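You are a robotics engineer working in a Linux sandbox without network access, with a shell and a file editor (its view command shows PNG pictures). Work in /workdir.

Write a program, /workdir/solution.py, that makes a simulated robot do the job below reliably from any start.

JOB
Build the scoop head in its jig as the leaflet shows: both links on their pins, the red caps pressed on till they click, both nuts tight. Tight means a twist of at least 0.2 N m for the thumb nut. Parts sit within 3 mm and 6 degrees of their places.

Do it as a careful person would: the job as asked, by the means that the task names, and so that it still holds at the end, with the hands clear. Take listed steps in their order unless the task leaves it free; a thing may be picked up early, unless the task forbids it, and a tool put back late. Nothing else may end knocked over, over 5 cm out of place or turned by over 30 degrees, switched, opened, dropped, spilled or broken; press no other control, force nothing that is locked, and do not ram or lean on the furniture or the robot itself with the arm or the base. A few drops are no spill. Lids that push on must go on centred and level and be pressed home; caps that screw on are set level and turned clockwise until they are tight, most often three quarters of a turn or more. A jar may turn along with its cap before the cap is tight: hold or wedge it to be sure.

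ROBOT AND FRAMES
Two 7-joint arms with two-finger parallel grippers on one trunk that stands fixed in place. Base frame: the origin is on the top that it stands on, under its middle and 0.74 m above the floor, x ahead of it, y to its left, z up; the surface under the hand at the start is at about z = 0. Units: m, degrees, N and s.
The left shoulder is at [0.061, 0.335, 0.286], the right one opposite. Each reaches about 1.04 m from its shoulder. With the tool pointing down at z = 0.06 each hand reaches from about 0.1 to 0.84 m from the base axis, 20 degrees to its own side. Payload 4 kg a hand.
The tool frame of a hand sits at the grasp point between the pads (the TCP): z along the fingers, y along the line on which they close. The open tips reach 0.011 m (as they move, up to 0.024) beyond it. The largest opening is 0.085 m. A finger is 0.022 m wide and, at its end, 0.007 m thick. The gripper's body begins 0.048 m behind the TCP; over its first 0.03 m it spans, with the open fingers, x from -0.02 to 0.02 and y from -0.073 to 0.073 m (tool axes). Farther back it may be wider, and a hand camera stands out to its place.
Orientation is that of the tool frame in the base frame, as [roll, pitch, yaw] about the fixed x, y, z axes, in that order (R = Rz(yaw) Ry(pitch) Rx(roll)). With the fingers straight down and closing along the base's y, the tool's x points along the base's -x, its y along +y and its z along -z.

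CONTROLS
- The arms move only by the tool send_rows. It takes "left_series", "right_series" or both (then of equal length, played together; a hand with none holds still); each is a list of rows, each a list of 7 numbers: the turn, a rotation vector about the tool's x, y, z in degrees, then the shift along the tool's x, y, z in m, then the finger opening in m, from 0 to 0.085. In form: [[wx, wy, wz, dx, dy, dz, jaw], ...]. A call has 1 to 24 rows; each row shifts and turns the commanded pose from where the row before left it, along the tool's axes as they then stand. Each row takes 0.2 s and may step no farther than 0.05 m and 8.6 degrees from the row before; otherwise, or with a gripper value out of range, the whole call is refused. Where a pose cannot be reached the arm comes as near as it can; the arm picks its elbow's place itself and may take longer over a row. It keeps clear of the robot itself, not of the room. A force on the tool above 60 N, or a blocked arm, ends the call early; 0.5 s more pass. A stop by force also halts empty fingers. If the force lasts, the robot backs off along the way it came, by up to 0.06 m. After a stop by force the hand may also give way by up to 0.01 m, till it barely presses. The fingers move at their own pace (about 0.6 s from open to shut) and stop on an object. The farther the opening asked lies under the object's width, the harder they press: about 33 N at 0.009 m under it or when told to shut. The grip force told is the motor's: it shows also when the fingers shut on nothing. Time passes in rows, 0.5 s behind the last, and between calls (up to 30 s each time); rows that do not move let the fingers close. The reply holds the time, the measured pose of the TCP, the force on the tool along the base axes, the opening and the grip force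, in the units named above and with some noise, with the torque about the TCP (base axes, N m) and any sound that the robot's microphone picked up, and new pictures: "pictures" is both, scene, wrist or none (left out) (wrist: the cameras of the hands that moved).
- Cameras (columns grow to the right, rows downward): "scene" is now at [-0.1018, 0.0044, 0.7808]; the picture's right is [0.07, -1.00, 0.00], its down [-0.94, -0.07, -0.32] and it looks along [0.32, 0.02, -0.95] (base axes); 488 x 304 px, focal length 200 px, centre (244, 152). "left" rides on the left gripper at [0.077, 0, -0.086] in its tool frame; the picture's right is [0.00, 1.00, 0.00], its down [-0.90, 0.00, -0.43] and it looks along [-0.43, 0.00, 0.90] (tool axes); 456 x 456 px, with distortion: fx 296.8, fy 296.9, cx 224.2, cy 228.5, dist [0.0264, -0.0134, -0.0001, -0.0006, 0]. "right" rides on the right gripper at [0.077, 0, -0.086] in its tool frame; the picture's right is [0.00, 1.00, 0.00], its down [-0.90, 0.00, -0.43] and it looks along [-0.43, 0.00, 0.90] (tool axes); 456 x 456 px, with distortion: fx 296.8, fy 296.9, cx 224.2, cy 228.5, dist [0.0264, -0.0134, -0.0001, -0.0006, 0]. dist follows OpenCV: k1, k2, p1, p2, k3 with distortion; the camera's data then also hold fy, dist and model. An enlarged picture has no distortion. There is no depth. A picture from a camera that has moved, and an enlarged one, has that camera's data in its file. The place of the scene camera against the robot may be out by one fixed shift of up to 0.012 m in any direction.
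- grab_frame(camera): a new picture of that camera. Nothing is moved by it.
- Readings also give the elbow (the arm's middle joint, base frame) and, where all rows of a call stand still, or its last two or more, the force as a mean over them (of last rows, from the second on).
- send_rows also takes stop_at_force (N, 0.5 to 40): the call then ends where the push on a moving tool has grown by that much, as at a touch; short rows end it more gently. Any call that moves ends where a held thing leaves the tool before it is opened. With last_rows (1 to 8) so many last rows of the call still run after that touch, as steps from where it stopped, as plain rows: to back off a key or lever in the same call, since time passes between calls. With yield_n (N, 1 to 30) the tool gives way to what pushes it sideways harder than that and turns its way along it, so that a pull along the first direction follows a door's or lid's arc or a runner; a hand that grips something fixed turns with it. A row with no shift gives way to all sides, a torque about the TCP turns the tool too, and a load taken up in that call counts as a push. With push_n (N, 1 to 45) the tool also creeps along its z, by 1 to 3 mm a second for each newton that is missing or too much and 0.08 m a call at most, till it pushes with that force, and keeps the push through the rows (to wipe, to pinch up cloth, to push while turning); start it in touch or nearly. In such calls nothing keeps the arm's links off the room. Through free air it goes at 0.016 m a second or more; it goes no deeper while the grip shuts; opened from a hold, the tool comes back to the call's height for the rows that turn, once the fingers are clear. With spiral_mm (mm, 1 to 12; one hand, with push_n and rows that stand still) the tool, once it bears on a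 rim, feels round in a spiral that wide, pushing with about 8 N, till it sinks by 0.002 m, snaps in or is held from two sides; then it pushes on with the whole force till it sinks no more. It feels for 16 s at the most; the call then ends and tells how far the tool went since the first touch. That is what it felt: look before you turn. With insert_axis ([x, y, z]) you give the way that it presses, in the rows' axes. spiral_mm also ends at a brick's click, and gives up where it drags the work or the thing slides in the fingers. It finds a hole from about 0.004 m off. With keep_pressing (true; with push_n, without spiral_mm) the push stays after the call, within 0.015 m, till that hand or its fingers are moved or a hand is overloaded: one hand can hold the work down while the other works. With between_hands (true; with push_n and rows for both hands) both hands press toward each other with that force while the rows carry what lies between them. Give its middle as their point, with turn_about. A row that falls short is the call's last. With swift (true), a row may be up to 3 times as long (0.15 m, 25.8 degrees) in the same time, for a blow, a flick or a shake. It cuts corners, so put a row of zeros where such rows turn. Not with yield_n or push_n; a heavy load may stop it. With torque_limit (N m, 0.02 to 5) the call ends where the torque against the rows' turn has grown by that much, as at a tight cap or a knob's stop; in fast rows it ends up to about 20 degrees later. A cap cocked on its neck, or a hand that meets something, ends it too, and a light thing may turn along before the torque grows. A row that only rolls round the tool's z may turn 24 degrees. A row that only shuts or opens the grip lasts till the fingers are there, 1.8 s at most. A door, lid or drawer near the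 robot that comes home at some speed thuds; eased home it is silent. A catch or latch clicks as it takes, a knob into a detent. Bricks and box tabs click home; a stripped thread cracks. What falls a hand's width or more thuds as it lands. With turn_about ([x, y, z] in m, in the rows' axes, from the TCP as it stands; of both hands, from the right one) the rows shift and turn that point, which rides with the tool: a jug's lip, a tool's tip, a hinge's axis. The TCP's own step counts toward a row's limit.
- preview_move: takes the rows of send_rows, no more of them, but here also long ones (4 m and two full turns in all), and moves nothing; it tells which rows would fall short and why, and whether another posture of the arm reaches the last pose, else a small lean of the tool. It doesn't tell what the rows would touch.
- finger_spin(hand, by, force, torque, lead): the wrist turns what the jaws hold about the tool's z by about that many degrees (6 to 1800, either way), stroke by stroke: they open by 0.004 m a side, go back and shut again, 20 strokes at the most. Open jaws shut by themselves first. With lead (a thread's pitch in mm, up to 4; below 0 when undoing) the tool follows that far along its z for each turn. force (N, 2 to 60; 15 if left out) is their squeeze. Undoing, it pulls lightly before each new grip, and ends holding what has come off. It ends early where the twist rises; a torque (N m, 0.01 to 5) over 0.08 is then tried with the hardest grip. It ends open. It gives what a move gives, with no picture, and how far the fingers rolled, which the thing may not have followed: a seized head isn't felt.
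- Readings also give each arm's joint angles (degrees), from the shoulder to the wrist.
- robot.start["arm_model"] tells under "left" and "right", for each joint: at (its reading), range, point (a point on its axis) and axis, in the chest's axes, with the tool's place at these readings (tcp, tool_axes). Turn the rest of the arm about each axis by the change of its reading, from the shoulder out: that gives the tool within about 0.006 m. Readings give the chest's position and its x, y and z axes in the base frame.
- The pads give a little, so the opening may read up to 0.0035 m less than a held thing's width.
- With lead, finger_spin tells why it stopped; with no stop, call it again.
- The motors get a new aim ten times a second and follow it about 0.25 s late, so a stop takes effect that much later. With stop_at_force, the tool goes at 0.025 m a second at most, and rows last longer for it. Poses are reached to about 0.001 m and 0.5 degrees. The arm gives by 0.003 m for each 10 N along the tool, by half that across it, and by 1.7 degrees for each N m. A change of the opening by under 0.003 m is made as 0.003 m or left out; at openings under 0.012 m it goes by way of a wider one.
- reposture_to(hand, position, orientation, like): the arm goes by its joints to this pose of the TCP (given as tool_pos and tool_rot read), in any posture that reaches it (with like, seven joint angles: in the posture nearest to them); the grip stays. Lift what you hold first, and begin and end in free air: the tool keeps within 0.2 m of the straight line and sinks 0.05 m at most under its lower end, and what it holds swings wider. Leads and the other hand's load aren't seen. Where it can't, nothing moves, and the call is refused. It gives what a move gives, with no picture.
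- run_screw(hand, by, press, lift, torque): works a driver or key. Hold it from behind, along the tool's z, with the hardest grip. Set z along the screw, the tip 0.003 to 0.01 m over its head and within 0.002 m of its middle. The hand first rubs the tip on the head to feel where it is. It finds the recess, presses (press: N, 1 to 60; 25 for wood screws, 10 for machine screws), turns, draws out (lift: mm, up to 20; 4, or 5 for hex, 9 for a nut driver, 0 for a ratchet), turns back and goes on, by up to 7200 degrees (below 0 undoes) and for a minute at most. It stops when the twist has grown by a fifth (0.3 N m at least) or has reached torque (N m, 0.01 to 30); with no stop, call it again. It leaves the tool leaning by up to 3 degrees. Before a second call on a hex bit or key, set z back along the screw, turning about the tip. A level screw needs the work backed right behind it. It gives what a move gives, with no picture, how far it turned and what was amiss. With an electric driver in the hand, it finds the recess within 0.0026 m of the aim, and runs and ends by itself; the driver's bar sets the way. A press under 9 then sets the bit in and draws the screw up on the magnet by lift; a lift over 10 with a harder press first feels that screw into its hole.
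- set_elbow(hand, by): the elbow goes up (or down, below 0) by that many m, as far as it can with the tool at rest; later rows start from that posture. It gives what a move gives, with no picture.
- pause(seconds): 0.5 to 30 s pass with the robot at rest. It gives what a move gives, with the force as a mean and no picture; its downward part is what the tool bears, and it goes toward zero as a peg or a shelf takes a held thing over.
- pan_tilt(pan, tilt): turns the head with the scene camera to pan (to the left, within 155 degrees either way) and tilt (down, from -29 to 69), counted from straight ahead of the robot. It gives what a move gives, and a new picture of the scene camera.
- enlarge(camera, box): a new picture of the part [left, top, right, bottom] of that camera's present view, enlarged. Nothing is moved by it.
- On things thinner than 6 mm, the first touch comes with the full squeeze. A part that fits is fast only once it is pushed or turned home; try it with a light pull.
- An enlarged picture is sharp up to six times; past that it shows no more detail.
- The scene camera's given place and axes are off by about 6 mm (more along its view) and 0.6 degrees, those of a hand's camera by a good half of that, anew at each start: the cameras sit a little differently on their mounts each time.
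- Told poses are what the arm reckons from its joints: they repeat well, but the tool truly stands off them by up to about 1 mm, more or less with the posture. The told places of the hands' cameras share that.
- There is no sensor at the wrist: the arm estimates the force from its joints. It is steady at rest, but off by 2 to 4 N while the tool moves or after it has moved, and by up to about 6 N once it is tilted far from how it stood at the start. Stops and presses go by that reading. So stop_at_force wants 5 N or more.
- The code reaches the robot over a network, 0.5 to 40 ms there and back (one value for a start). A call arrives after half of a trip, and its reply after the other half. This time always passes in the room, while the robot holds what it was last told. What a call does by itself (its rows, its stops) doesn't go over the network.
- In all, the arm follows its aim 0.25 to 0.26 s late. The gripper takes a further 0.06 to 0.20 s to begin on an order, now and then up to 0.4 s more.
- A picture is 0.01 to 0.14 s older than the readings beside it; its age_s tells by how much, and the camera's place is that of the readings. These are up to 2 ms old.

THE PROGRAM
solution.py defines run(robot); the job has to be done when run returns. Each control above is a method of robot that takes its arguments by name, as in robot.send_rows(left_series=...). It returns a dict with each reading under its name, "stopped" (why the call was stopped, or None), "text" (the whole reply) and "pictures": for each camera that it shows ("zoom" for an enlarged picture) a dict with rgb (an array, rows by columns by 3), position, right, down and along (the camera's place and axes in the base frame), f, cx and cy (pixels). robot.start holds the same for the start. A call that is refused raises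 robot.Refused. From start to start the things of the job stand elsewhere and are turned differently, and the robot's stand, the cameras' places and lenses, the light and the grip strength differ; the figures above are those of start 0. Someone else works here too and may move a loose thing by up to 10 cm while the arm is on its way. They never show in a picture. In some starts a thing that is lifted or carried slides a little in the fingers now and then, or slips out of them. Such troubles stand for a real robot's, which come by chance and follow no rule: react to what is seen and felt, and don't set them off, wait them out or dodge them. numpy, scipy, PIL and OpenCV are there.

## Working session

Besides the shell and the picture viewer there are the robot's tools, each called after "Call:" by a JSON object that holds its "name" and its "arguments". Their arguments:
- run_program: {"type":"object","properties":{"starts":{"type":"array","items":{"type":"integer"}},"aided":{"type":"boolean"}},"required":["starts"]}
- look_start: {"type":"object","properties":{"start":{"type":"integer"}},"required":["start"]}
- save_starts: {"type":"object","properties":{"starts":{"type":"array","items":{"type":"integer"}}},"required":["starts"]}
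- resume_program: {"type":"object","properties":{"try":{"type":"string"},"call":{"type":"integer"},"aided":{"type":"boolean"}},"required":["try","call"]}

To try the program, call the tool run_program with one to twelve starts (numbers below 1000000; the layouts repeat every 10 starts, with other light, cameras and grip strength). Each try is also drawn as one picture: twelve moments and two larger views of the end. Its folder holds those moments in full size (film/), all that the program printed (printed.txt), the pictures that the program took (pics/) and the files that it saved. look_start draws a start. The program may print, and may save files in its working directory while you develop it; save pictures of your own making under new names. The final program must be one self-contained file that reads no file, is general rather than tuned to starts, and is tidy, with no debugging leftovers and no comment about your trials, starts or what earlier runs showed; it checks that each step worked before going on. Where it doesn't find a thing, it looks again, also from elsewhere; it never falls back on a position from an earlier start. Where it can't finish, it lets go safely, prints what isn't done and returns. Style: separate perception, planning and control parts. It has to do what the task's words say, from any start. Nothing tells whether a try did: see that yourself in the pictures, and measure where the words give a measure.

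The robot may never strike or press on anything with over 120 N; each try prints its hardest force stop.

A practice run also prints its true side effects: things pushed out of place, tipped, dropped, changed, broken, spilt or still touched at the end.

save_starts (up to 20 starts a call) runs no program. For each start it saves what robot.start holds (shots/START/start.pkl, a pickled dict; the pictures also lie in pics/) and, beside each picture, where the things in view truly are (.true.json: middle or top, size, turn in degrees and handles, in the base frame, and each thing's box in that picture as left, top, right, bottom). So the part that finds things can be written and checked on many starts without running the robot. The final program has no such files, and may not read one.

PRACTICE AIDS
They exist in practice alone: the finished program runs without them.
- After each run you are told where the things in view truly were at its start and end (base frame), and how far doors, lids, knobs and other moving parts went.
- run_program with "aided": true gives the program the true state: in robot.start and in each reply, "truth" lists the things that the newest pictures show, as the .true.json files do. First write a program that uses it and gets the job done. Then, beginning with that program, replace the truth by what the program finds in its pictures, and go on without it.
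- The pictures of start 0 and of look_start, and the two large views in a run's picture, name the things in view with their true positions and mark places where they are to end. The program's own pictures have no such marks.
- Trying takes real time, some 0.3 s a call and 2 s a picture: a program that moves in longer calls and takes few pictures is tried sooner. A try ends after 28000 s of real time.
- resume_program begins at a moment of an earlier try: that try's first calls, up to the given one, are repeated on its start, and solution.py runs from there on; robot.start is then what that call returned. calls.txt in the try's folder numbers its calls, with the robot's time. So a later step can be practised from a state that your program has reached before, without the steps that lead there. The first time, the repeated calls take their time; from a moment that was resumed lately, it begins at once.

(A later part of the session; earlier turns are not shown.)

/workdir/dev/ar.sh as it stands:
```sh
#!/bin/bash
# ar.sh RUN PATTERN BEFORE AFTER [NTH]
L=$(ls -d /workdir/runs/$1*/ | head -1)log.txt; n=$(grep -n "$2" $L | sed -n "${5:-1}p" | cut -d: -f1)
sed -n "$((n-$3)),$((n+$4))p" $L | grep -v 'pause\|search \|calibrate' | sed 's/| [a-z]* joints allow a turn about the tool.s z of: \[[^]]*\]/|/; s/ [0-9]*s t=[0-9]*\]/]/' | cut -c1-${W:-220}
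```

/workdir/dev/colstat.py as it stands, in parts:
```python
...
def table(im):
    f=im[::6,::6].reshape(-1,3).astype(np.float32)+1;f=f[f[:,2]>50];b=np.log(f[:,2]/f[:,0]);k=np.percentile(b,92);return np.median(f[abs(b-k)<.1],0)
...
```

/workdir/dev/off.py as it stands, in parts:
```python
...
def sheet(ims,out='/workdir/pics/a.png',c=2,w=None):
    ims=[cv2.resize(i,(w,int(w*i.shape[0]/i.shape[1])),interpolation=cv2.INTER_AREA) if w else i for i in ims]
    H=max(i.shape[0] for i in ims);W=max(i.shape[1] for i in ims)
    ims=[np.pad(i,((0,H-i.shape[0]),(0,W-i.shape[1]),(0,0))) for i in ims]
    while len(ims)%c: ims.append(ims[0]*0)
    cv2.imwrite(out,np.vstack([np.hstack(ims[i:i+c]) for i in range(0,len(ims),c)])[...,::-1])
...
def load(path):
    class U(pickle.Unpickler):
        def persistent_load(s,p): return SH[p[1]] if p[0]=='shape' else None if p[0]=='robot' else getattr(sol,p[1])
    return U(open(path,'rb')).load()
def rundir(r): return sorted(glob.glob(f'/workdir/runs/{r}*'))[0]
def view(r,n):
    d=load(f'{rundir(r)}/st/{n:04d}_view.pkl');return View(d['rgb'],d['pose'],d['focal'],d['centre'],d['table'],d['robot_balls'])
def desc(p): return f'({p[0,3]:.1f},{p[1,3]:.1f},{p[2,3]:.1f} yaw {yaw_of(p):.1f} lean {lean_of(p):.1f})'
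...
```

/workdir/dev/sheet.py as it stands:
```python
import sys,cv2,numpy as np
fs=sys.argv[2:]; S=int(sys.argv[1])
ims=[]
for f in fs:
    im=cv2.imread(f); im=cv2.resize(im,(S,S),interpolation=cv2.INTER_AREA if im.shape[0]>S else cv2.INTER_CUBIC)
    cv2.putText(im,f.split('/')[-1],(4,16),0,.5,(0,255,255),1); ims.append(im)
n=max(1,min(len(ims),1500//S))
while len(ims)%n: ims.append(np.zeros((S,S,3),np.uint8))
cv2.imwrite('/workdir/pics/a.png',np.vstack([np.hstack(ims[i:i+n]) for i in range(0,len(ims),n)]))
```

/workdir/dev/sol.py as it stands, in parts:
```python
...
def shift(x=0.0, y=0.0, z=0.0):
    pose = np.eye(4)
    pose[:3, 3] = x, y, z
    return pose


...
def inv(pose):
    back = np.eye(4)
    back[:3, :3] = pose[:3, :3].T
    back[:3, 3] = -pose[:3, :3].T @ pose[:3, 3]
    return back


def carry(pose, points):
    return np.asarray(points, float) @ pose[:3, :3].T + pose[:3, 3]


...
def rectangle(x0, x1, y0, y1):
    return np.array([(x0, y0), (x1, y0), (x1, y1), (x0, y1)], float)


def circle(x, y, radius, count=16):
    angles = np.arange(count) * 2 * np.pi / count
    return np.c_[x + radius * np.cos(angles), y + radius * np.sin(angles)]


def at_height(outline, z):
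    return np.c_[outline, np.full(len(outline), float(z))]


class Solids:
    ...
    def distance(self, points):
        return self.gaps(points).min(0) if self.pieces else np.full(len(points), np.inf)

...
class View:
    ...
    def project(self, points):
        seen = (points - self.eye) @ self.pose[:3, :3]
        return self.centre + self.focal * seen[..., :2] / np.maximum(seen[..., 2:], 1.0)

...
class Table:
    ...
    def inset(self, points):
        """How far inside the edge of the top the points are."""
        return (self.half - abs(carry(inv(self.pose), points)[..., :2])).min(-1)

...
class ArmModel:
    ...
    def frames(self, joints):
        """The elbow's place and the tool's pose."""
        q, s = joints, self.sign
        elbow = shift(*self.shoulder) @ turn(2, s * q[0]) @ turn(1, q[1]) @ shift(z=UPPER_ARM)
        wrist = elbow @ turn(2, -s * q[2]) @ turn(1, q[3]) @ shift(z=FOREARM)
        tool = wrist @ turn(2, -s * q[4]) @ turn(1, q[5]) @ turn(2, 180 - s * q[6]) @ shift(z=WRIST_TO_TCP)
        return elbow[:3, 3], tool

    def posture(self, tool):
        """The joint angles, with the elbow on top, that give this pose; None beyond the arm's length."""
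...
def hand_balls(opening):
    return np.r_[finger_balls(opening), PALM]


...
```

```bash
cd /workdir; python3 dev/sheet.py 430 runs/047_start101/ov/0383_scene.png runs/047_start101/ov/0387_scene.png runs/047_start101/ov/0392_scene.png runs/047_start101/ov/0384_bush.png runs/047_start101/ov/0388_bush.png runs/047_start101/ov/0393_bush.png; grep -n "def make_leaflet" -A16 src/20_models.py
```

```text
344:def make_leaflet():
345-    """A sheet that leans back along its y axis, with its stand under it."""
346-    shape = Shape("leaflet", NOT_BLUE, 20, (0, 0, 132))
347-    profile = [(-96.5, 0), (100, 0), (58, 267), (48, 267)]
348-    shape.solids = Solids.prism(profile, -210, 210).moved(turn(2, 90) @ turn(0, 90))
349-    shape.corners = np.array([(x, y, z) for x in (-210, 210) for y, z in profile], float)
350-    sheet = np.array([(-210, -96.5, 2), (210, -96.5, 2), (210, 48, 265), (-210, 48, 265)])
351-    for start, end in zip(sheet, np.roll(sheet, -1, 0)):
352-        shape.line(start, end)
353-    for up in (0.03, 0.12, 0.25, 0.4, 0.6):
354-        y, z = 144.5 * up - 96.5, 265 * up
355-        shape.patch(-200, 200, y, y, z, 9, 1)
356-        shape.patch(-222, 222, y, y, z, 2, 1, BLUE)
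357-    shape.patch(-200, 200, -108, -108, 0, 12, 1, BLUE)
358-    return shape
359-
360-
```

View /workdir/pics/a.png

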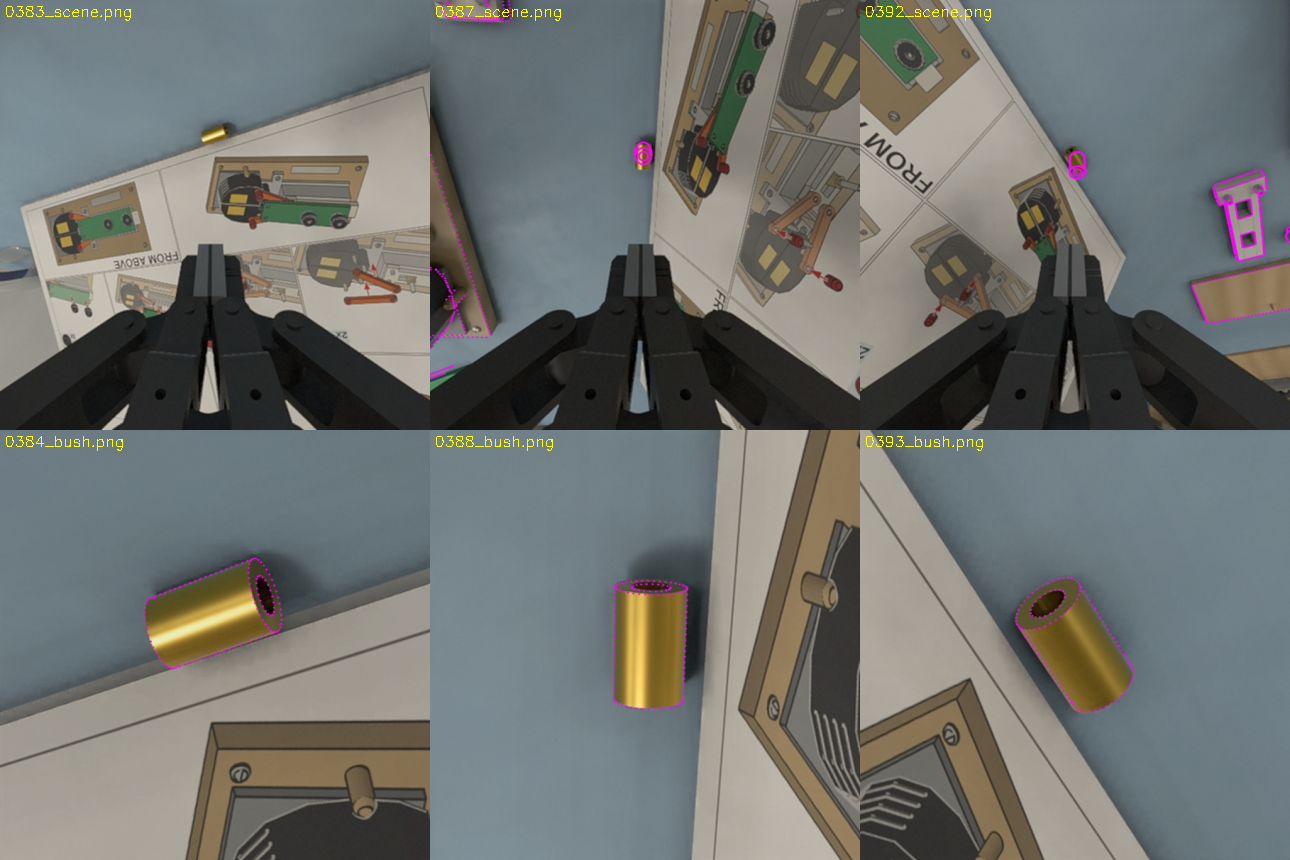

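```bash
cd /workdir; dev/ar.sh 047_start103 'cover shifted' 6 8; grep 'fit_fallen' runs/047_start103/log.txt | head -4 | cut -c1-150; python3 dev/sheet.py 430 $(ls runs/047_start103/ov/*_cover.png | sed -n '5,10p'); ls runs/047_start103/st | grep job_cover | head -4;  ls runs/047_start101/st | grep job_back | head -3
```

```text
[451]   . send_rows r 2  [553.9  72.   30.5] [-180.    0.    8.] w 46.0 F [ 0.2 -0.5 -2.9] | hardest press of base, trunk or arm so far: 50 N stops so far: 2
[452]   . send_rows r 8  [554.7  71.3 136.7] [-180.     0.1    8. ] w 46.0 F [-0.8 -1.5 -3.1] | hardest press of base, trunk or arm so far: 50 N stops so far: 2
[452] insert right cover 
[452] aim right cover 
[453]   . send_rows r 14  [454.9   1.1 137.3] [179.9  -0.1  93.9] w 46.0 F [ 0.5  0.3 -2.9] | hardest press of base, trunk or arm so far: 50 N stops so far: 2
[454]   . send_rows r 14  [359.4 -73.2 136.5] [179.8   0.1 179.8] w 16.1 F [ 0.1  1.1 -1.3] | hardest press of base, trunk or arm so far: 50 N stops so far: 2 stopped in row 14 (right hand): the held thing left the tool;
[454]   !! Trouble the cover shifted in the fingers
[454] lay_aside right
[454] put_down right (424.3,55.9,0.0 yaw 0.0 lean 0.0)
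[455]   . send_rows r 4  [357.3  55.7 135.2] [-180.    -0.1  179.7] w 0.0 F [-0.6 -0.9 -0.3] | hardest press of base, trunk or arm so far: 50 N stops so far: 2
[455]   !! Trouble the cover slipped out
[455] === STEP cover
[471]   update 0.3 s nut -27,312,21; nut 662,51,-1; board 785,-99,0; board 73,-168,-7; nut 149,-182,-0; nut -216,-199,19
[476 781s t=583]     fit_fallen cover [476] (408.1,-25.4,24.3 yaw 0.0 lean 6.7) d [62.7   1.41  3.7  -6.23 -2.37 -0.09] sup 1.0
[480 789s t=587]     fit_fallen cover [480, 476] (408.1,-25.5,24.7 yaw 0.0 lean 7.0) d [66.15 -0.49 -0.87 -6.42 -2.83 -0.11] sup 1.0
[485 804s t=595]     fit_fallen cover [485, 480, 476] (408.2,-25.6,25.6 yaw 0.0 lean 7.3) d [66.2  -0.51  0.22 -6.8  -2.7  -0.14] sup 0.99
[529 895s t=656]     fit_fallen cover [529] (-68.2,333.9,10.4 yaw 134.3 lean 52.2) d [ -2.8   47.34 -34.44 -61.2   23.55 123.67] sup 0.46
0439_job_cover.pkl
0455_job_cover.pkl
0485_job_cover.pkl
0708_job_cover.pkl
0426_job_back_bush.pkl
0646_job_back_bush.pkl
0807_job_back_bush.pkl
```

View /workdir/pics/a.png

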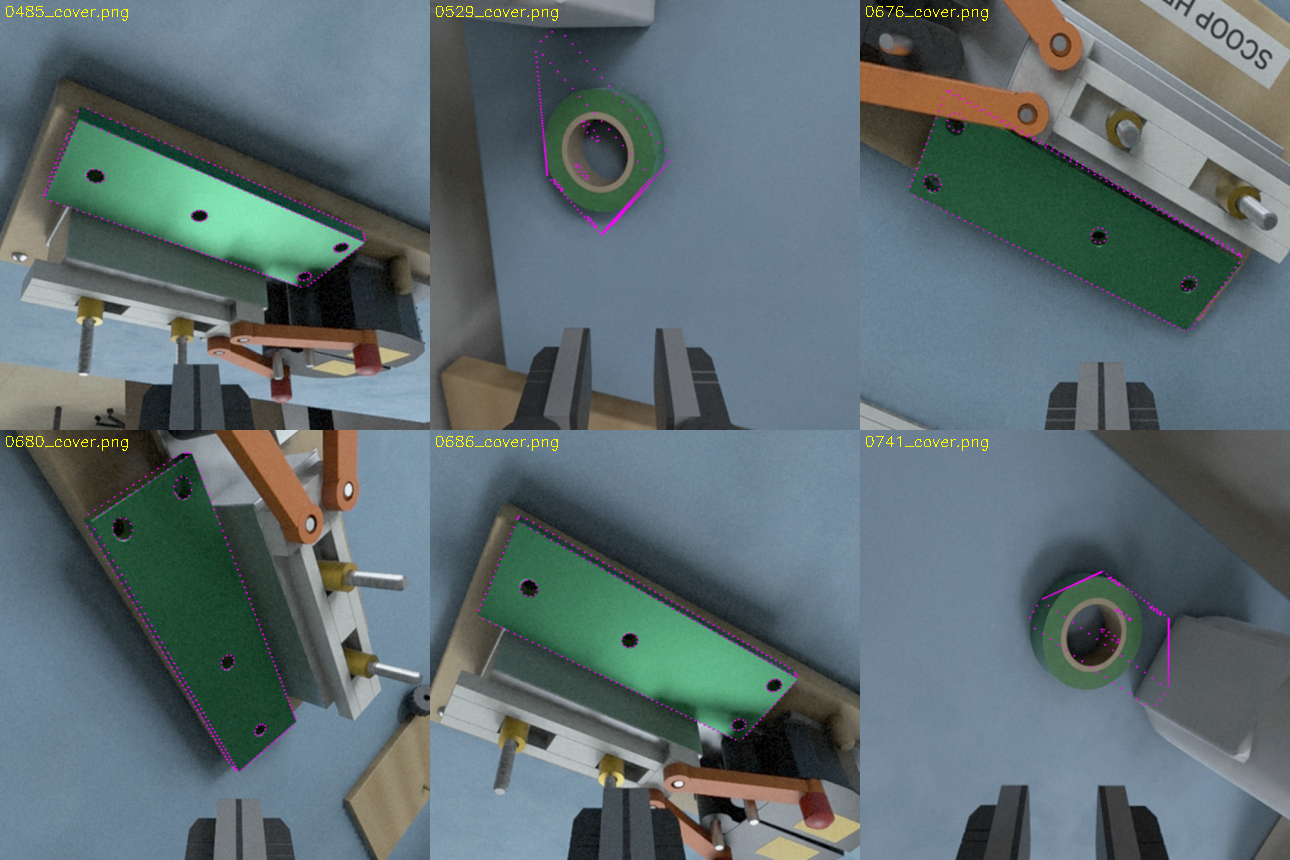

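```bash
cd /workdir; for d in runs/03[5-7]_* runs/04[67]_*; do x=$(grep -o 'hardest press of base[^N]*N' $d/log.txt | tail -1); [ -n "$x" ] && echo "$d $x first: $(grep -m1 'hardest press' $d/log.txt | cut -c1-20)"; done; echo; dev/ar.sh 047_start103 'hardest press' 8 6; echo; grep -n 'force on the tool\|over 60\|60 N' runs/047_start102/log.txt | cut -c1-60 | head -3
```

```text
runs/047_start103 hardest press of base, trunk or arm so far: 50 N first: [285 465s t=353]   .

[284] === STEP right link
[284] choose  (-12.2,-24.4,61.0 yaw -21.8 lean 0.0)
[284]   choose -> right link at (790.1,-160.6,14.8 yaw 179.5 lean 0.0) grasp (798.8,-160.7,42.9 yaw -0.5 lean 165.0) open 23.4 merit 14 direct False onward False rest 0 goal (598.2,-64.2,0.0 yaw 120.0 lean 0.0) 0.9s
[284] look_at_part right 
[284] make_way left 
[285]   . send_rows l 14  [294.5 311.7 413.9] [-178.9    0.7    1.9] w 17.7 F [ 1.4 -0.7  0.6] | the left upper arm leant on something, up to 52 N hardest press of base, trunk or arm so far: 47 N stops so far: 1 stopped 
[285]   !! Trouble the left arm fell short on its way
[285] make_way left 
[286]   . send_rows l 1  [276.7 325.  431.7] [-178.4    1.     0.5] w 17.7 F [ 0.8  1.  -0.5] | the left upper arm leant on something, up to 53 N hardest press of base, trunk or arm so far: 50 N stops so far: 2 stopped i
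[286]   !! Trouble the left arm fell short on its way
[286] make_way left 
[287]   . send_rows l 1  [271.3 328.6 437.9] [-179.7    0.6   -0.1] w 17.7 F [0.4 0.  0.6] | the left upper arm leant on something, up to 21 N hardest press of base, trunk or arm so far: 50 N stops so far: 2

59:[57 79s t=56]   . send_rows r 21 {'stop_at_force': 8} [22
110:[88 123s t=90]   . send_rows r 6 {'stop_at_force': 10} [
269:[191 324s t=250]   . send_rows l 18 {'stop_at_force': 8}
```

```bash
cd /workdir; grep -h 'stopped' runs/047_start102/log.txt | sed 's/.*stopped in row [0-9]* //' | sed 's/[0-9.]\+/N/g' | cut -c1-110 | sort | uniq -c
```

```text
      7 (left hand): the force on the tool changed by as much as was asked; the commanded pose now lies on the row's l
      7 (right hand): the force on the tool changed by as much as was asked; the commanded pose now lies on the row's 
      1 (right hand): the force on the tool passed its limit at N N (the readings are from after the stop); the comman
      1 [N Ns t=N]   N finger_spin l  {'by': N, 'force': N, 'torque': N, 'lead': N} [N  N N ] [-N   -N -N] w N F [-N  
      1 [N Ns t=N]   N finger_spin l  {'by': N, 'force': N, 'torque': N, 'lead': N} [N N N] [ N   -N -N] w N F [ N  N 
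```

```bash
cd /workdir; W=260 dev/ar.sh 047_start102 'passed its limit' 12 8; echo; W=420 dev/ar.sh 047_start103 'hardest press' 0 0; grep '^\[\(27[5-9]\|28[0-9]\|29[0-2]\) ' runs/047_start103/log.txt | grep ' \. ' | grep -v pause | cut -c1-110; grep -n "^ *28[3-6]" runs/047_start103/calls.txt | cut -c1-200; cat src/40_kinematics.py
```

```text
[260]   seen_in_place -> True 2.5s
[260] === STEP right link
[260] make_way left 
[261]   . send_rows l 8  [404.7 322.4 250.4] [-180.     0.   -80.2] w 17.2 F [-1.8  0.4 -2.3] |
[262]   . send_rows l 7  [368.7 585.5 341.5] [-179.7    0.1  -50.4] w 17.2 F [-1.2  0.4 -1.1] |
[262]   make_way -> True 5.0s
[263]   . send_rows r 4  [ 336.  -296.6  391.6] [180.    0.2  66.6] w 32.8 F [ 0.  -1.2  1.3] |
[264]   . send_rows r 6  [ 276.4 -281.8  478.4] [179.5  -0.2 108. ] w 32.8 F [-3.2 -1.   0.5] |
[265]   . send_rows r 14  [  99.3 -541.2  346.4] [179.7   0.3  -0.4] w 32.8 F [ 0.5 -0.2  1.7] |
[266]   . reposture_to r   [  99.4 -541.4  345.7] [179.6   0.3  -0.4] w 32.8 F [-0.6 -1.7  2. ] | 
[267]   . send_rows r 4  [ 101.4 -600.3  260.8] [-174.6   -4.1   22. ] w 32.8 F [-0.2 -1.4  0.7] | stops so far: 1, the hardest at 60 N stopped in row 4 (right hand): the force on the tool passed its limit at 60 N (the readings are from after the stop); the co
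[267] make_way right 
[268]   . send_rows r 5  [  10.  -615.4  260.4] [-179.8   -0.2  -10. ] w 32.8 F [-1.5 -1.4  0.5] | stops so far: 1, the hardest at 60 N
[268]   make_way -> True 2.4s
[269]   . send_rows l 10  [450.8 385.9 280.9] [ 174.2   -3.7 -128.1] w 17.2 F [-0.1  1.3 -1.5] | stops so far: 1, the hardest at 60 N
[270]   . send_rows l 7  [496.4 231.2 406.3] [ 155.3   19.6 -170.6] w 17.2 F [-2.9 -0.8 -1.2] | stops so far: 1, the hardest at 60 N
[271]   . send_rows l 12  [ 62.5 115.6 348. ] [-180.     0.4  169.5] w 17.2 F [ 0.   1.1 -1.2] | stops so far: 1, the hardest at 60 N
[272]   . reposture_to l   [ 62.4 115.9 348.2] [-179.9    0.4  169.5] w 17.2 F [ 0.1  1.5 -1.3] | stops so far: 1, the hardest at 60 N
[273]   . send_rows l 8  [-201.8  148.6  333.6] [179.8  -0.1 131.8] w 17.2 F [ 0.4  0.5 -1.4] | stops so far: 1, the hardest at 60 N

[285]   . send_rows l 14  [294.5 311.7 413.9] [-178.9    0.7    1.9] w 17.7 F [ 1.4 -0.7  0.6] | the left upper arm leant on something, up to 52 N hardest press of base, trunk or arm so far: 47 N stops so far: 1 stopped in row 14 (left hand): the arm was blocked (upper arm on something outside); the commanded pose is now the measured one
[275 447s t=338]   . send_rows l 1  [404.  -51.5 138.2] [-179.9    0.2   20.2] w 11.5 F [ 0.9  0.8 -0.8] | lef
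[276 448s t=339]   . send_rows l 3  [403.2 -50.9 108.4] [-179.9    0.3   20.3] w 11.5 F [-0.4 -0.1 -1. ] | lef
[277 450s t=340]   . send_rows l 1  [403.1 -51.  108.4] [-179.9    0.2   19.7] w 11.5 F [-1.  -0.9 -1.3] | lef
[278 453s t=342]   . send_rows l 8 {'stop_at_force': 8} [403.4 -51.3  88.5] [-180.    -0.1   19.8] w 11.5 F [ 
[279 454s t=343]   . send_rows l 1  [403.4 -51.3  88.5] [-180.    -0.1   19.3] w 17.7 F [ 0.2 -0.1  0.6] | lef
[280 455s t=344]   . send_rows l 4  [403.4 -51.  104.5] [-180.    -0.1   19.3] w 17.7 F [ 1.4 -1.  -0.2] | lef
[281 456s t=345]   . send_rows l 2  [403.3 -50.5 136.1] [-180.    -0.1   19.3] w 17.7 F [ 1.3  0.  -0.6] | lef
[282 457s t=346]   . send_rows l 1  [392.9 -55.3 150.3] [-180.    -0.2   19.3] w 17.7 F [0.9 1.  0.4] | left j
[285 465s t=353]   . send_rows l 14  [294.5 311.7 413.9] [-178.9    0.7    1.9] w 17.7 F [ 1.4 -0.7  0.6] | le
[286 468s t=356]   . send_rows l 1  [276.7 325.  431.7] [-178.4    1.     0.5] w 17.7 F [ 0.8  1.  -0.5] | lef
[287 470s t=357]   . send_rows l 1  [271.3 328.6 437.9] [-179.7    0.6   -0.1] w 17.7 F [0.4 0.  0.6] | left j
[288 472s t=360]   . reposture_to l   [271.4 328.2 437.9] [-179.4    0.4   -0.1] w 17.7 F [ 2.4 -0.4  0.7] | t
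[289 474s t=362]   . send_rows r 6  [-136.6 -227.1  466.6] [179.9  -0.2 175.2] w 21.6 F [ 0.   0.6 -0.3] | rig
[290 475s t=364]   . send_rows r 7  [ 118.5 -142.7  517.4] [180.    0.1 117.7] w 21.6 F [-0.7  0.5 -0.7] | rig
[291 477s t=366]   . send_rows r 4  [ 226.4 -102.2  474.7] [179.6  -0.1  91.7] w 21.6 F [-0.4 -0.6  0.4] | rig
[292 480s t=368]   . send_rows r 12  [448.8  44.8 329.1] [177.5   8.4  -3.2] w 21.6 F [-1.  -0.1 -0.6] | right
283:283 346.9 s pause
284:284 346.9 s enlarge
285:285 353.2 s send_rows
286:286 355.9 s send_rows
# =============================================================================
# Planning
# =============================================================================

DOWN = turn(0, 180)     # the tool pointing down, its camera toward +x


class ArmModel:
    """An arm's joints and outline, good to about a centimetre."""

    def __init__(self, name, shoulder):
        self.name, self.shoulder = name, np.asarray(shoulder, float)
        self.sign = 1 if name == "right" else -1
        foot = self.shoulder * (1, 1, 0)
        self.column = np.r_[beads(foot, foot + (0, 0, 200), 47, 8), beads(foot - (30, 0, 0), foot - (30, 0, -80), 36),
                            [(*self.shoulder, 70)]]

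    def frames(self, joints):
        """The elbow's place and the tool's pose."""
        q, s = joints, self.sign
        elbow = shift(*self.shoulder) @ turn(2, s * q[0]) @ turn(1, q[1]) @ shift(z=UPPER_ARM)
        wrist = elbow @ turn(2, -s * q[2]) @ turn(1, q[3]) @ shift(z=FOREARM)
        tool = wrist @ turn(2, -s * q[4]) @ turn(1, q[5]) @ turn(2, 180 - s * q[6]) @ shift(z=WRIST_TO_TCP)
        return elbow[:3, 3], tool

    def posture(self, tool):
        """The joint angles, with the elbow on top, that give this pose; None beyond the arm's length."""
        x, y, z = tool[:3, 3] - WRIST_TO_TCP * tool[:3, 2] - self.shoulder
        span = math.sqrt(x * x + y * y + z * z)
        if not 130 < span < UPPER_ARM + FOREARM:
            return None
        azimuth = math.degrees(math.atan2(y, x))
        lift = math.acos((UPPER_ARM ** 2 + span ** 2 - FOREARM ** 2) / (2 * UPPER_ARM * span))
        upper = math.degrees(math.atan2(math.hypot(x, y), z) - lift)
        bend = math.degrees(math.acos((span ** 2 - UPPER_ARM ** 2 - FOREARM ** 2) / (2 * UPPER_ARM * FOREARM)))
        w = turn(1, -upper - bend) @ turn(2, -azimuth) @ tool @ turn(2, 180)
        wrist = np.degrees([math.atan2(w[1, 2], w[0, 2]), math.acos(np.clip(w[2, 2], -1, 1)),
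                            math.atan2(w[2, 1], -w[2, 0])])
        s = self.sign
        return np.array([s * azimuth, upper, 0.0, bend, -s * wrist[0], wrist[1], -s * wrist[2]])

    def slack(self, tool):
        """By how many degrees the joint nearest its end could still turn."""
        q = self.posture(tool)
        if q is None:
            return -180.0
        if abs(q[6]) > 90 and abs(q[6] - self.sign * self.to_polar(tool)[5]) > 180:
            q[6] = 360 - abs(q[6])      # a hand that is spun towards this pose would have to pass the joint's end
        return float(min(170 - abs(q[0]), q[1] + 25, q[3] - 14, 145 - q[3] + 3, 170 - abs(q[4]),
                         q[5] - 8, 117 - q[5], 178 - abs(q[6])))

    def smooth(self, poses):
        """Whether the arm can go through these poses without a joint's passing its end."""
        postures = [q for q in map(self.posture, poses) if q is not None]
        return all(abs(a - b).max() < 120 for a, b in zip(postures, postures[1:]))

    def limb_balls(self, tool, elbow=None):
        """The upper arm and the forearm."""
        if elbow is None:
            elbow = self.frames(self.posture(tool))[0]
        wrist = tool[:3, 3] - WRIST_TO_TCP * tool[:3, 2]
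        return np.r_[beads(self.shoulder, elbow, 56, 9)[1:], [(*elbow, 68)], beads(elbow, wrist, 52, 7)]

    def body(self, tool, hand, elbow=None):
        """The limbs and the hand, given as balls in the tool frame."""
        return np.r_[self.limb_balls(tool, elbow), carry_balls(tool, hand)]

    def to_polar(self, tool):
        """The wrist's bearing and radius, the TCP's height, the tool's lean (two values) and spin."""
        x, y, _ = tool[:3, 3] - WRIST_TO_TCP * tool[:3, 2] - self.shoulder
        bearing = math.degrees(math.atan2(y, x))
        local = turn(2, -bearing) @ tool @ DOWN
        axis = np.array([-local[1, 2], local[0, 2]])
        lean = axis / max(np.hypot(*axis), 1e-9) * lean_of(local)
        spin = yaw_of(from_step([0, 0, 0, *-lean, 0]) @ local)
        return np.array([bearing, math.hypot(x, y), tool[2, 3], *lean, spin])

    def from_polar(self, polar):
        bearing, radius, height, *lean, spin = polar
        tool = (shift(*self.shoulder) @ turn(2, bearing) @ shift(radius) @ from_step([0, 0, 0, *lean, 0])
                @ turn(2, spin) @ DOWN @ shift(z=WRIST_TO_TCP))
        tool[2, 3] = height
        return tool


def hand_balls(opening):
    return np.r_[finger_balls(opening), PALM]


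def bulk(hand):
    """A coarser and wider outline of a hand."""
    return np.r_[hand[::7], PALM] + (0, 0, 0, 8)
```

```bash
cd /workdir/dev; cat > _t.py <<'EOF'
from off import *
ims=[]
for r,n,h,pos,rot in (('047_start102','0260_job_right_link',1,(101.4,-600.3,260.8),(-174.6,-4.1,22)),('047_start103','0284_job_right_link',0,(294.5,311.7,413.9),(-178.9,.7,1.9))):
    job=load(f'{rundir(r)}/st/{n}.pkl');sc=job.scene;hand=job.rig.hands[h]
    T=shift(*pos);T[:3,:3]=Rotation.from_euler('xyz',rot,degrees=True).as_matrix()
    print(r,'table',desc(sc.table.pose),sc.table.half,'joints before',hand.joints,'elbow',hand.elbow,'plan q',hand.model.posture(T))
    room=job.room(hand)
    body=hand.model.body(T,hand_balls(30))
    d=room.tall.distance(body[:,:3])-body[:,3];print(' wall gap',d.min(),body[d.argmin()],'inset tool',sc.table.inset(T[:3,3]),'elbow',hand.model.frames(hand.model.posture(T))[0])
    v=view(r,16);im=(255*(v.rgb/255.)**.7).astype(np.uint8).copy()
    cs=carry(sc.table.pose,at_height(rectangle(-sc.table.half[0],sc.table.half[0],-sc.table.half[1],sc.table.half[1]),0))
    cv2.polylines(im,[v.project(cs).astype(np.int32)],True,(255,0,255),2)
    for b in body[::3]:
        p=carry(inv(v.pose),b[:3])
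        if p[2]>60: cv2.circle(im,tuple(int(x) for x in v.project(b[:3])),int(v.focal*b[3]/p[2]),(255,255,0),1)
    ims.append(im)
sheet(ims,c=1,w=1100)
EOF
python3 _t.py; ls ../runs/047_start102/pics | head -3; ls ../runs/047_start102/st | grep view | sed -n '60,80p' | tr '\n' ' '
```

```text
047_start102 table (295.0,70.2,0.0 yaw -134.8 lean 0.0) [614.4 405.5] joints before [  8.2   0.8   8.5 115.   -0.1  64.4  90.4] elbow [  68.  -334.   706.9] plan q [-84.    3.4   0.  112.6  -2.6  70.3 107.2]
 wall gap 5.93902587890625 [  91.9 -635.5  568.    52. ] inset tool 1.9014124376417385 elbow [  62.4 -354.7  706. ]
047_start103 table (389.3,8.2,0.0 yaw 180.0 lean 0.0) [599.  397.6] joints before [ 65.7  37.1  27.4  87.8 -18.6  59.7 -52.9] elbow [171.   98.8 620. ] plan q [  5.7 -10.1   0.   95.8   1.   95.1  -7.6]
 wall gap 5.64642333984375 [-13.4 337.3 699.9  68. ] inset tool 94.17014990971063 elbow [-13.4 337.3 699.9]
000_left.json
000_left.png
000_right.json
0327_view.pkl 0335_view.pkl 0336_view.pkl 0346_view.pkl 0354_view.pkl 0355_view.pkl 0358_view.pkl 0359_view.pkl 0363_view.pkl 0364_view.pkl 0368_view.pkl 0369_view.pkl 0377_view.pkl 0393_view.pkl 0394_view.pkl 0403_view.pkl 0404_view.pkl 0411_view.pkl 0427_view.pkl 0428_view.pkl 0437_view.pkl 
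```

View /workdir/pics/a.png

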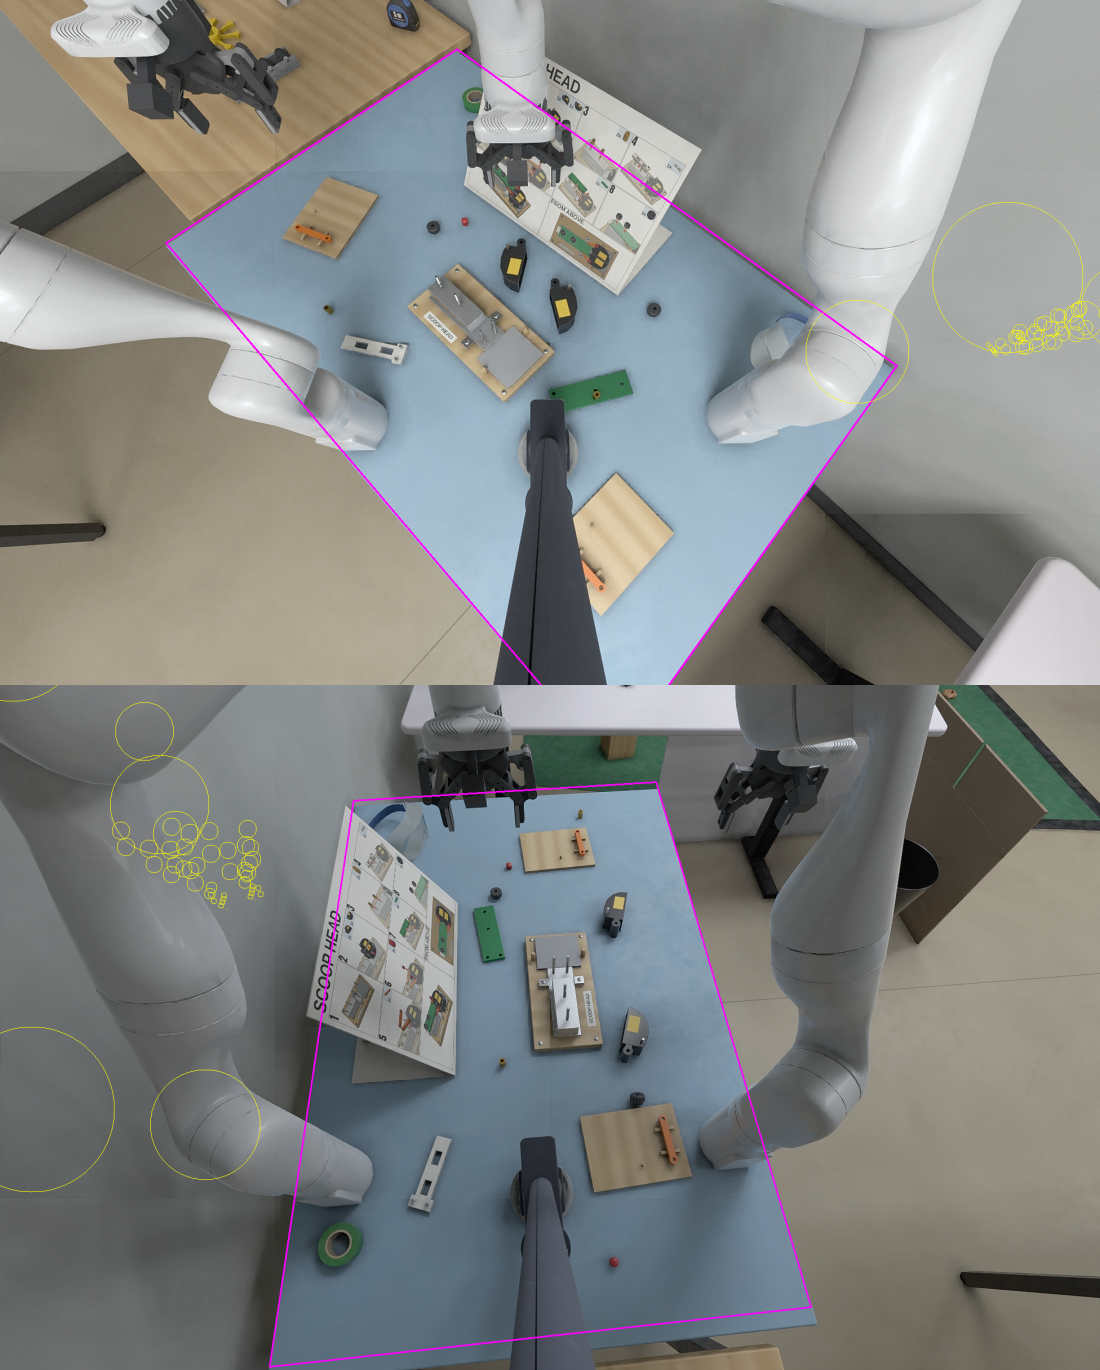

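```bash
cd /workdir; grep 'STEP\|!!\|fit_held\|fit_loose\|fit_fallen\|put_down\|slide_on\|  *\. .*Z' runs/047_start100/log.txt | sed 's/ [0-9]*s t=[0-9]*\]/]/' | awk '/STEP back bush/{f=1} /STEP slider/{f=0} f' | cut -c1-140 | head -64
```

```text
[127] === STEP back bush
[149]     fit_loose bush [149] (198.5,362.9,-0.1 yaw 0.0 lean 0.0) d [-0.16  0.38  1.51 -0.01  0.11  0.  ] sup 0.96
[153]     fit_loose bush [153] (199.1,363.5,-0.1 yaw 0.0 lean 0.0) d [ 0.59  0.58 -0.06 -0.    0.01 -0.  ] sup 0.39
[153]   !! Trouble the bush does not lie as it did
[155] === STEP back bush
[160]     fit_loose bush [160] (201.4,365.2,0.4 yaw -0.0 lean 0.0) d [ 0.43 -0.51  1.74 -0.01  0.17 -0.  ] sup 0.97
[164]     fit_loose bush [164] (201.8,365.9,0.1 yaw -0.0 lean 0.0) d [ 0.4  0.7 -0.3  0.   0.  -0. ] sup 1.0
[164]     fit_loose bush [164, 160] (200.8,366.1,-1.6 yaw -0.0 lean 0.0) d [-0.98  0.18 -1.76  0.    0.   -0.  ] sup 0.97
[174]     fit_held bush [174] (228.7,198.6,112.5 yaw -60.2 lean 0.5) d [-0.87  1.44  0.09 -0.1  -0.23  0.  ] sup 0.61
[174]   !! Trouble the bush lies askew in the fingers
[174] put_down right (232.5,276.9,0.0 yaw 0.0 lean 0.0)
[178]     fit_held bush [178] (230.8,278.5,111.8 yaw -0.4 lean 6.0) d [-1.59  1.45 -0.99 -0.08  6.07  0.01] sup 0.67
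[184] === STEP back bush
[188]     fit_loose bush [188] (237.6,277.6,-0.0 yaw -0.0 lean 0.0) d [ 0.27 -0.34  1.44  0.03  0.11 -0.  ] sup 0.97
[192]     fit_loose bush [192] (238.1,277.1,0.2 yaw -0.0 lean 0.0) d [ 0.55 -0.42  0.24  0.   -0.   -0.  ] sup 0.99
[192]     fit_loose bush [192, 188] (237.5,277.8,-1.2 yaw -0.0 lean 0.0) d [-0.59  0.66 -1.38 -0.   -0.   -0.  ] sup 0.91
[201]     fit_held bush [201] (229.1,198.0,112.4 yaw -60.3 lean 0.2) d [ 0.12  1.38  0.3  -0.1   0.01  0.  ] sup 0.63
[201]   !! Trouble the bush lies askew in the fingers
[201] put_down right (192.5,276.9,0.0 yaw 0.0 lean 0.0)
[205]     fit_held bush [205] (191.9,278.7,112.1 yaw 0.0 lean 0.1) d [-0.32  1.38 -0.18 -0.1   0.07  0.  ] sup 0.64
[230] === STEP back bush
[252]     fit_fallen bush [252] (193.2,277.7,-1.2 yaw -143.4 lean 0.3) d [  -0.3     0.55  -10.23    0.26   -0.34 -143.39] sup 0.94
[256]     fit_fallen bush [256, 252] (193.6,277.3,0.1 yaw -175.0 lean 0.2) d [   0.46   -0.5    -8.17    0.25   -0.25 -175.  ] sup 0.98
[260]     fit_fallen bush [260, 256, 252] (193.6,277.3,0.2 yaw -173.0 lean 0.2) d [   0.05    0.02   -9.42    0.3    -0.18 -173.  ] sup 0.98
[266]     fit_loose bush [266] (195.2,280.2,0.6 yaw -173.0 lean 0.0) d [-1.93 -2.61  0.36  0.01  0.    0.  ] sup 1.0
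[271]     fit_loose bush [271] (196.3,279.7,0.5 yaw -173.0 lean 0.0) d [-1.09  0.57 -0.09  0.    0.   -0.  ] sup 1.0
[271]     fit_loose bush [271, 266] (195.2,281.0,-1.9 yaw -173.0 lean 0.0) d [ 0.92 -1.45 -2.38  0.01 -0.    0.  ] sup 0.99
[283]     fit_held bush [283] (230.2,196.7,112.4 yaw -60.2 lean 2.9) d [ 0.79  1.56  1.64  0.04 -2.69  0.  ] sup 0.6
[283]   !! Trouble the bush lies askew in the fingers
[284] put_down right (332.6,217.0,0.0 yaw 0.0 lean 0.0)
[288]     fit_held bush [288] (331.7,219.3,111.5 yaw -0.1 lean 0.0) d [-0.09  1.5  -0.22 -0.02 -0.03  0.  ] sup 0.64
[294] === STEP back bush
[318]     fit_fallen bush [318] (334.5,216.9,-1.0 yaw 0.0 lean 0.2) d [ -0.44  -0.15 -10.19  -0.06  -0.14  -0.  ] sup 1.0
[322]     fit_fallen bush [322, 318] (334.7,217.2,-0.1 yaw 0.0 lean 0.1) d [ 0.2   0.27 -8.63 -0.05 -0.12  0.  ] sup 1.0
[327]     fit_fallen bush [327, 322, 318] (334.9,217.1,0.1 yaw -70.0 lean 0.3) d [  0.25  -0.14  -9.28  -0.02  -0.3  -70.  ] sup 1.0
[336]     fit_loose bush [336] (334.9,217.7,0.1 yaw -70.0 lean 0.0) d [-0.53  0.14  0.01 -0.   -0.   -0.  ] sup 0.46
[340]     fit_fallen bush [340] (334.2,223.3,-2.1 yaw -62.4 lean 15.1) d [ -0.69   6.15 -11.71   5.29  14.94 -61.66] sup 0.89
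[345]     fit_fallen bush [345, 340] (338.2,218.9,-3.9 yaw -2.0 lean 3.4) d [  2.4   -2.44 -10.96  -2.22  -2.6   -2.02] sup 0.87
[351]     fit_fallen bush [351, 345, 340] (338.0,214.9,-0.5 yaw 43.0 lean 1.0) d [ 0.28 -4.42 -6.09 -0.98  0.4  43.  ] sup 0.71
[355]     fit_loose bush [355] (337.6,215.3,-0.5 yaw 43.0 lean 0.0) d [-0.18  0.49 -0.02 -0.   -0.   -0.  ] sup 0.31
[355]   !! Trouble the bush does not lie as it did
[357] === STEP back bush
[361]     fit_loose bush [361] (337.9,214.9,-0.5 yaw 43.0 lean 0.0) d [-0.15 -0.01  0.01  0.   -0.   -0.  ] sup 0.27
[365]     fit_fallen bush [365] (328.7,216.4,-1.9 yaw 33.0 lean 15.2) d [ -9.32   1.4  -10.87  -3.68  15.01  32.71] sup 0.9
[370]     fit_fallen bush [370, 365] (334.7,219.1,-1.4 yaw 109.9 lean 4.1) d [  3.85   1.4   -8.65  -4.1   -2.58 109.91] sup 0.94
[375]     fit_fallen bush [375, 370, 365] (336.6,214.8,0.7 yaw 101.8 lean 16.7) d [  2.59  -4.36  -7.37 -18.11   6.17 101.76] sup 0.79
[379]     fit_loose bush [379] (335.4,214.3,0.7 yaw 101.8 lean 15.7) d [-0.18  1.35  0.07  0.76 -0.78 -0.  ] sup 0.6
[379]     fit_loose bush [379, 365, 370, 375] (336.6,214.7,0.8 yaw 101.8 lean 16.5) d [ 0.15 -1.27  0.03 -0.42  0.71 -0.  ] sup 0.73
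[386] put_down right (352.6,217.1,0.0 yaw 150.0 lean 0.0)
[390]     fit_held bush [390] (353.3,216.0,111.6 yaw 149.8 lean 0.2) d [-0.99  1.28 -0.22 -0.21 -0.29 -0.06] sup 0.55
[420]     fit_fallen bush [420] (348.4,219.4,-1.8 yaw -3.0 lean 0.4) d [ -0.23   0.46 -11.01  -0.19  -0.32  -3.  ] sup 0.94
[424]     fit_fallen bush [424, 420] (348.8,219.1,0.2 yaw -3.0 lean 0.3) d [ 0.43 -0.33 -7.55 -0.29 -0.08 -3.  ] sup 0.99
[429]     fit_fallen bush [429, 424, 420] (348.7,219.2,0.2 yaw -170.0 lean 0.1) d [  -0.03    0.08   -9.46    0.07   -0.16 -170.  ] sup 0.99
[437]     fit_loose bush [437] (349.1,219.9,0.3 yaw -170.0 lean 0.0) d [-0.51 -0.6   0.03  0.   -0.    0.  ] sup 0.54
[441]     fit_fallen bush [441] (351.9,218.9,-0.4 yaw -169.8 lean 0.4) d [   3.21   -0.32  -10.1     0.11   -0.55 -169.84] sup 1.0
[446]     fit_fallen bush [446, 441] (351.9,218.9,-0.8 yaw 3.0 lean 0.5) d [-0.07 -0.05 -9.89 -0.53  0.03  3.  ] sup 1.0
[452]     fit_fallen bush [452, 446, 441] (352.1,218.4,-0.5 yaw -128.6 lean 1.7) d [   0.25   -0.62   -9.24   -0.27   -2.13 -128.53] sup 0.9
[458]     fit_loose bush [458] (351.9,220.6,-0.0 yaw -128.6 lean 0.0) d [-1.46 -1.31  0.51  0.01 -0.01  0.  ] sup 1.0
[458]     fit_loose bush [458, 441, 446, 452] (351.9,218.9,-0.6 yaw -128.6 lean 0.0) d [ 1.32  1.05 -0.58  0.02 -0.02 -0.  ] sup 0.82
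[469]     fit_held bush [469] (230.6,195.6,113.4 yaw -60.1 lean 0.8) d [ 1.68  1.55  2.01 -0.   -0.51 -0.  ] sup 0.75
[472] slide_on right back bush (228.2,201.8,79.3 yaw -60.2 lean 179.6)
[498]     fit_held bush [498] (230.0,201.4,111.2 yaw -60.5 lean 1.5) d [ 0.01  0.01 -0.05  0.14 -1.15  0.  ] sup 0.68
[501] slide_on right back bush (228.6,201.6,79.5 yaw -60.2 lean 178.5)
[527]     fit_held bush [527] (230.8,202.0,112.1 yaw -60.3 lean 0.3) d [-0.06  0.03 -0.03  0.02 -0.   -0.  ] sup 0.7
```

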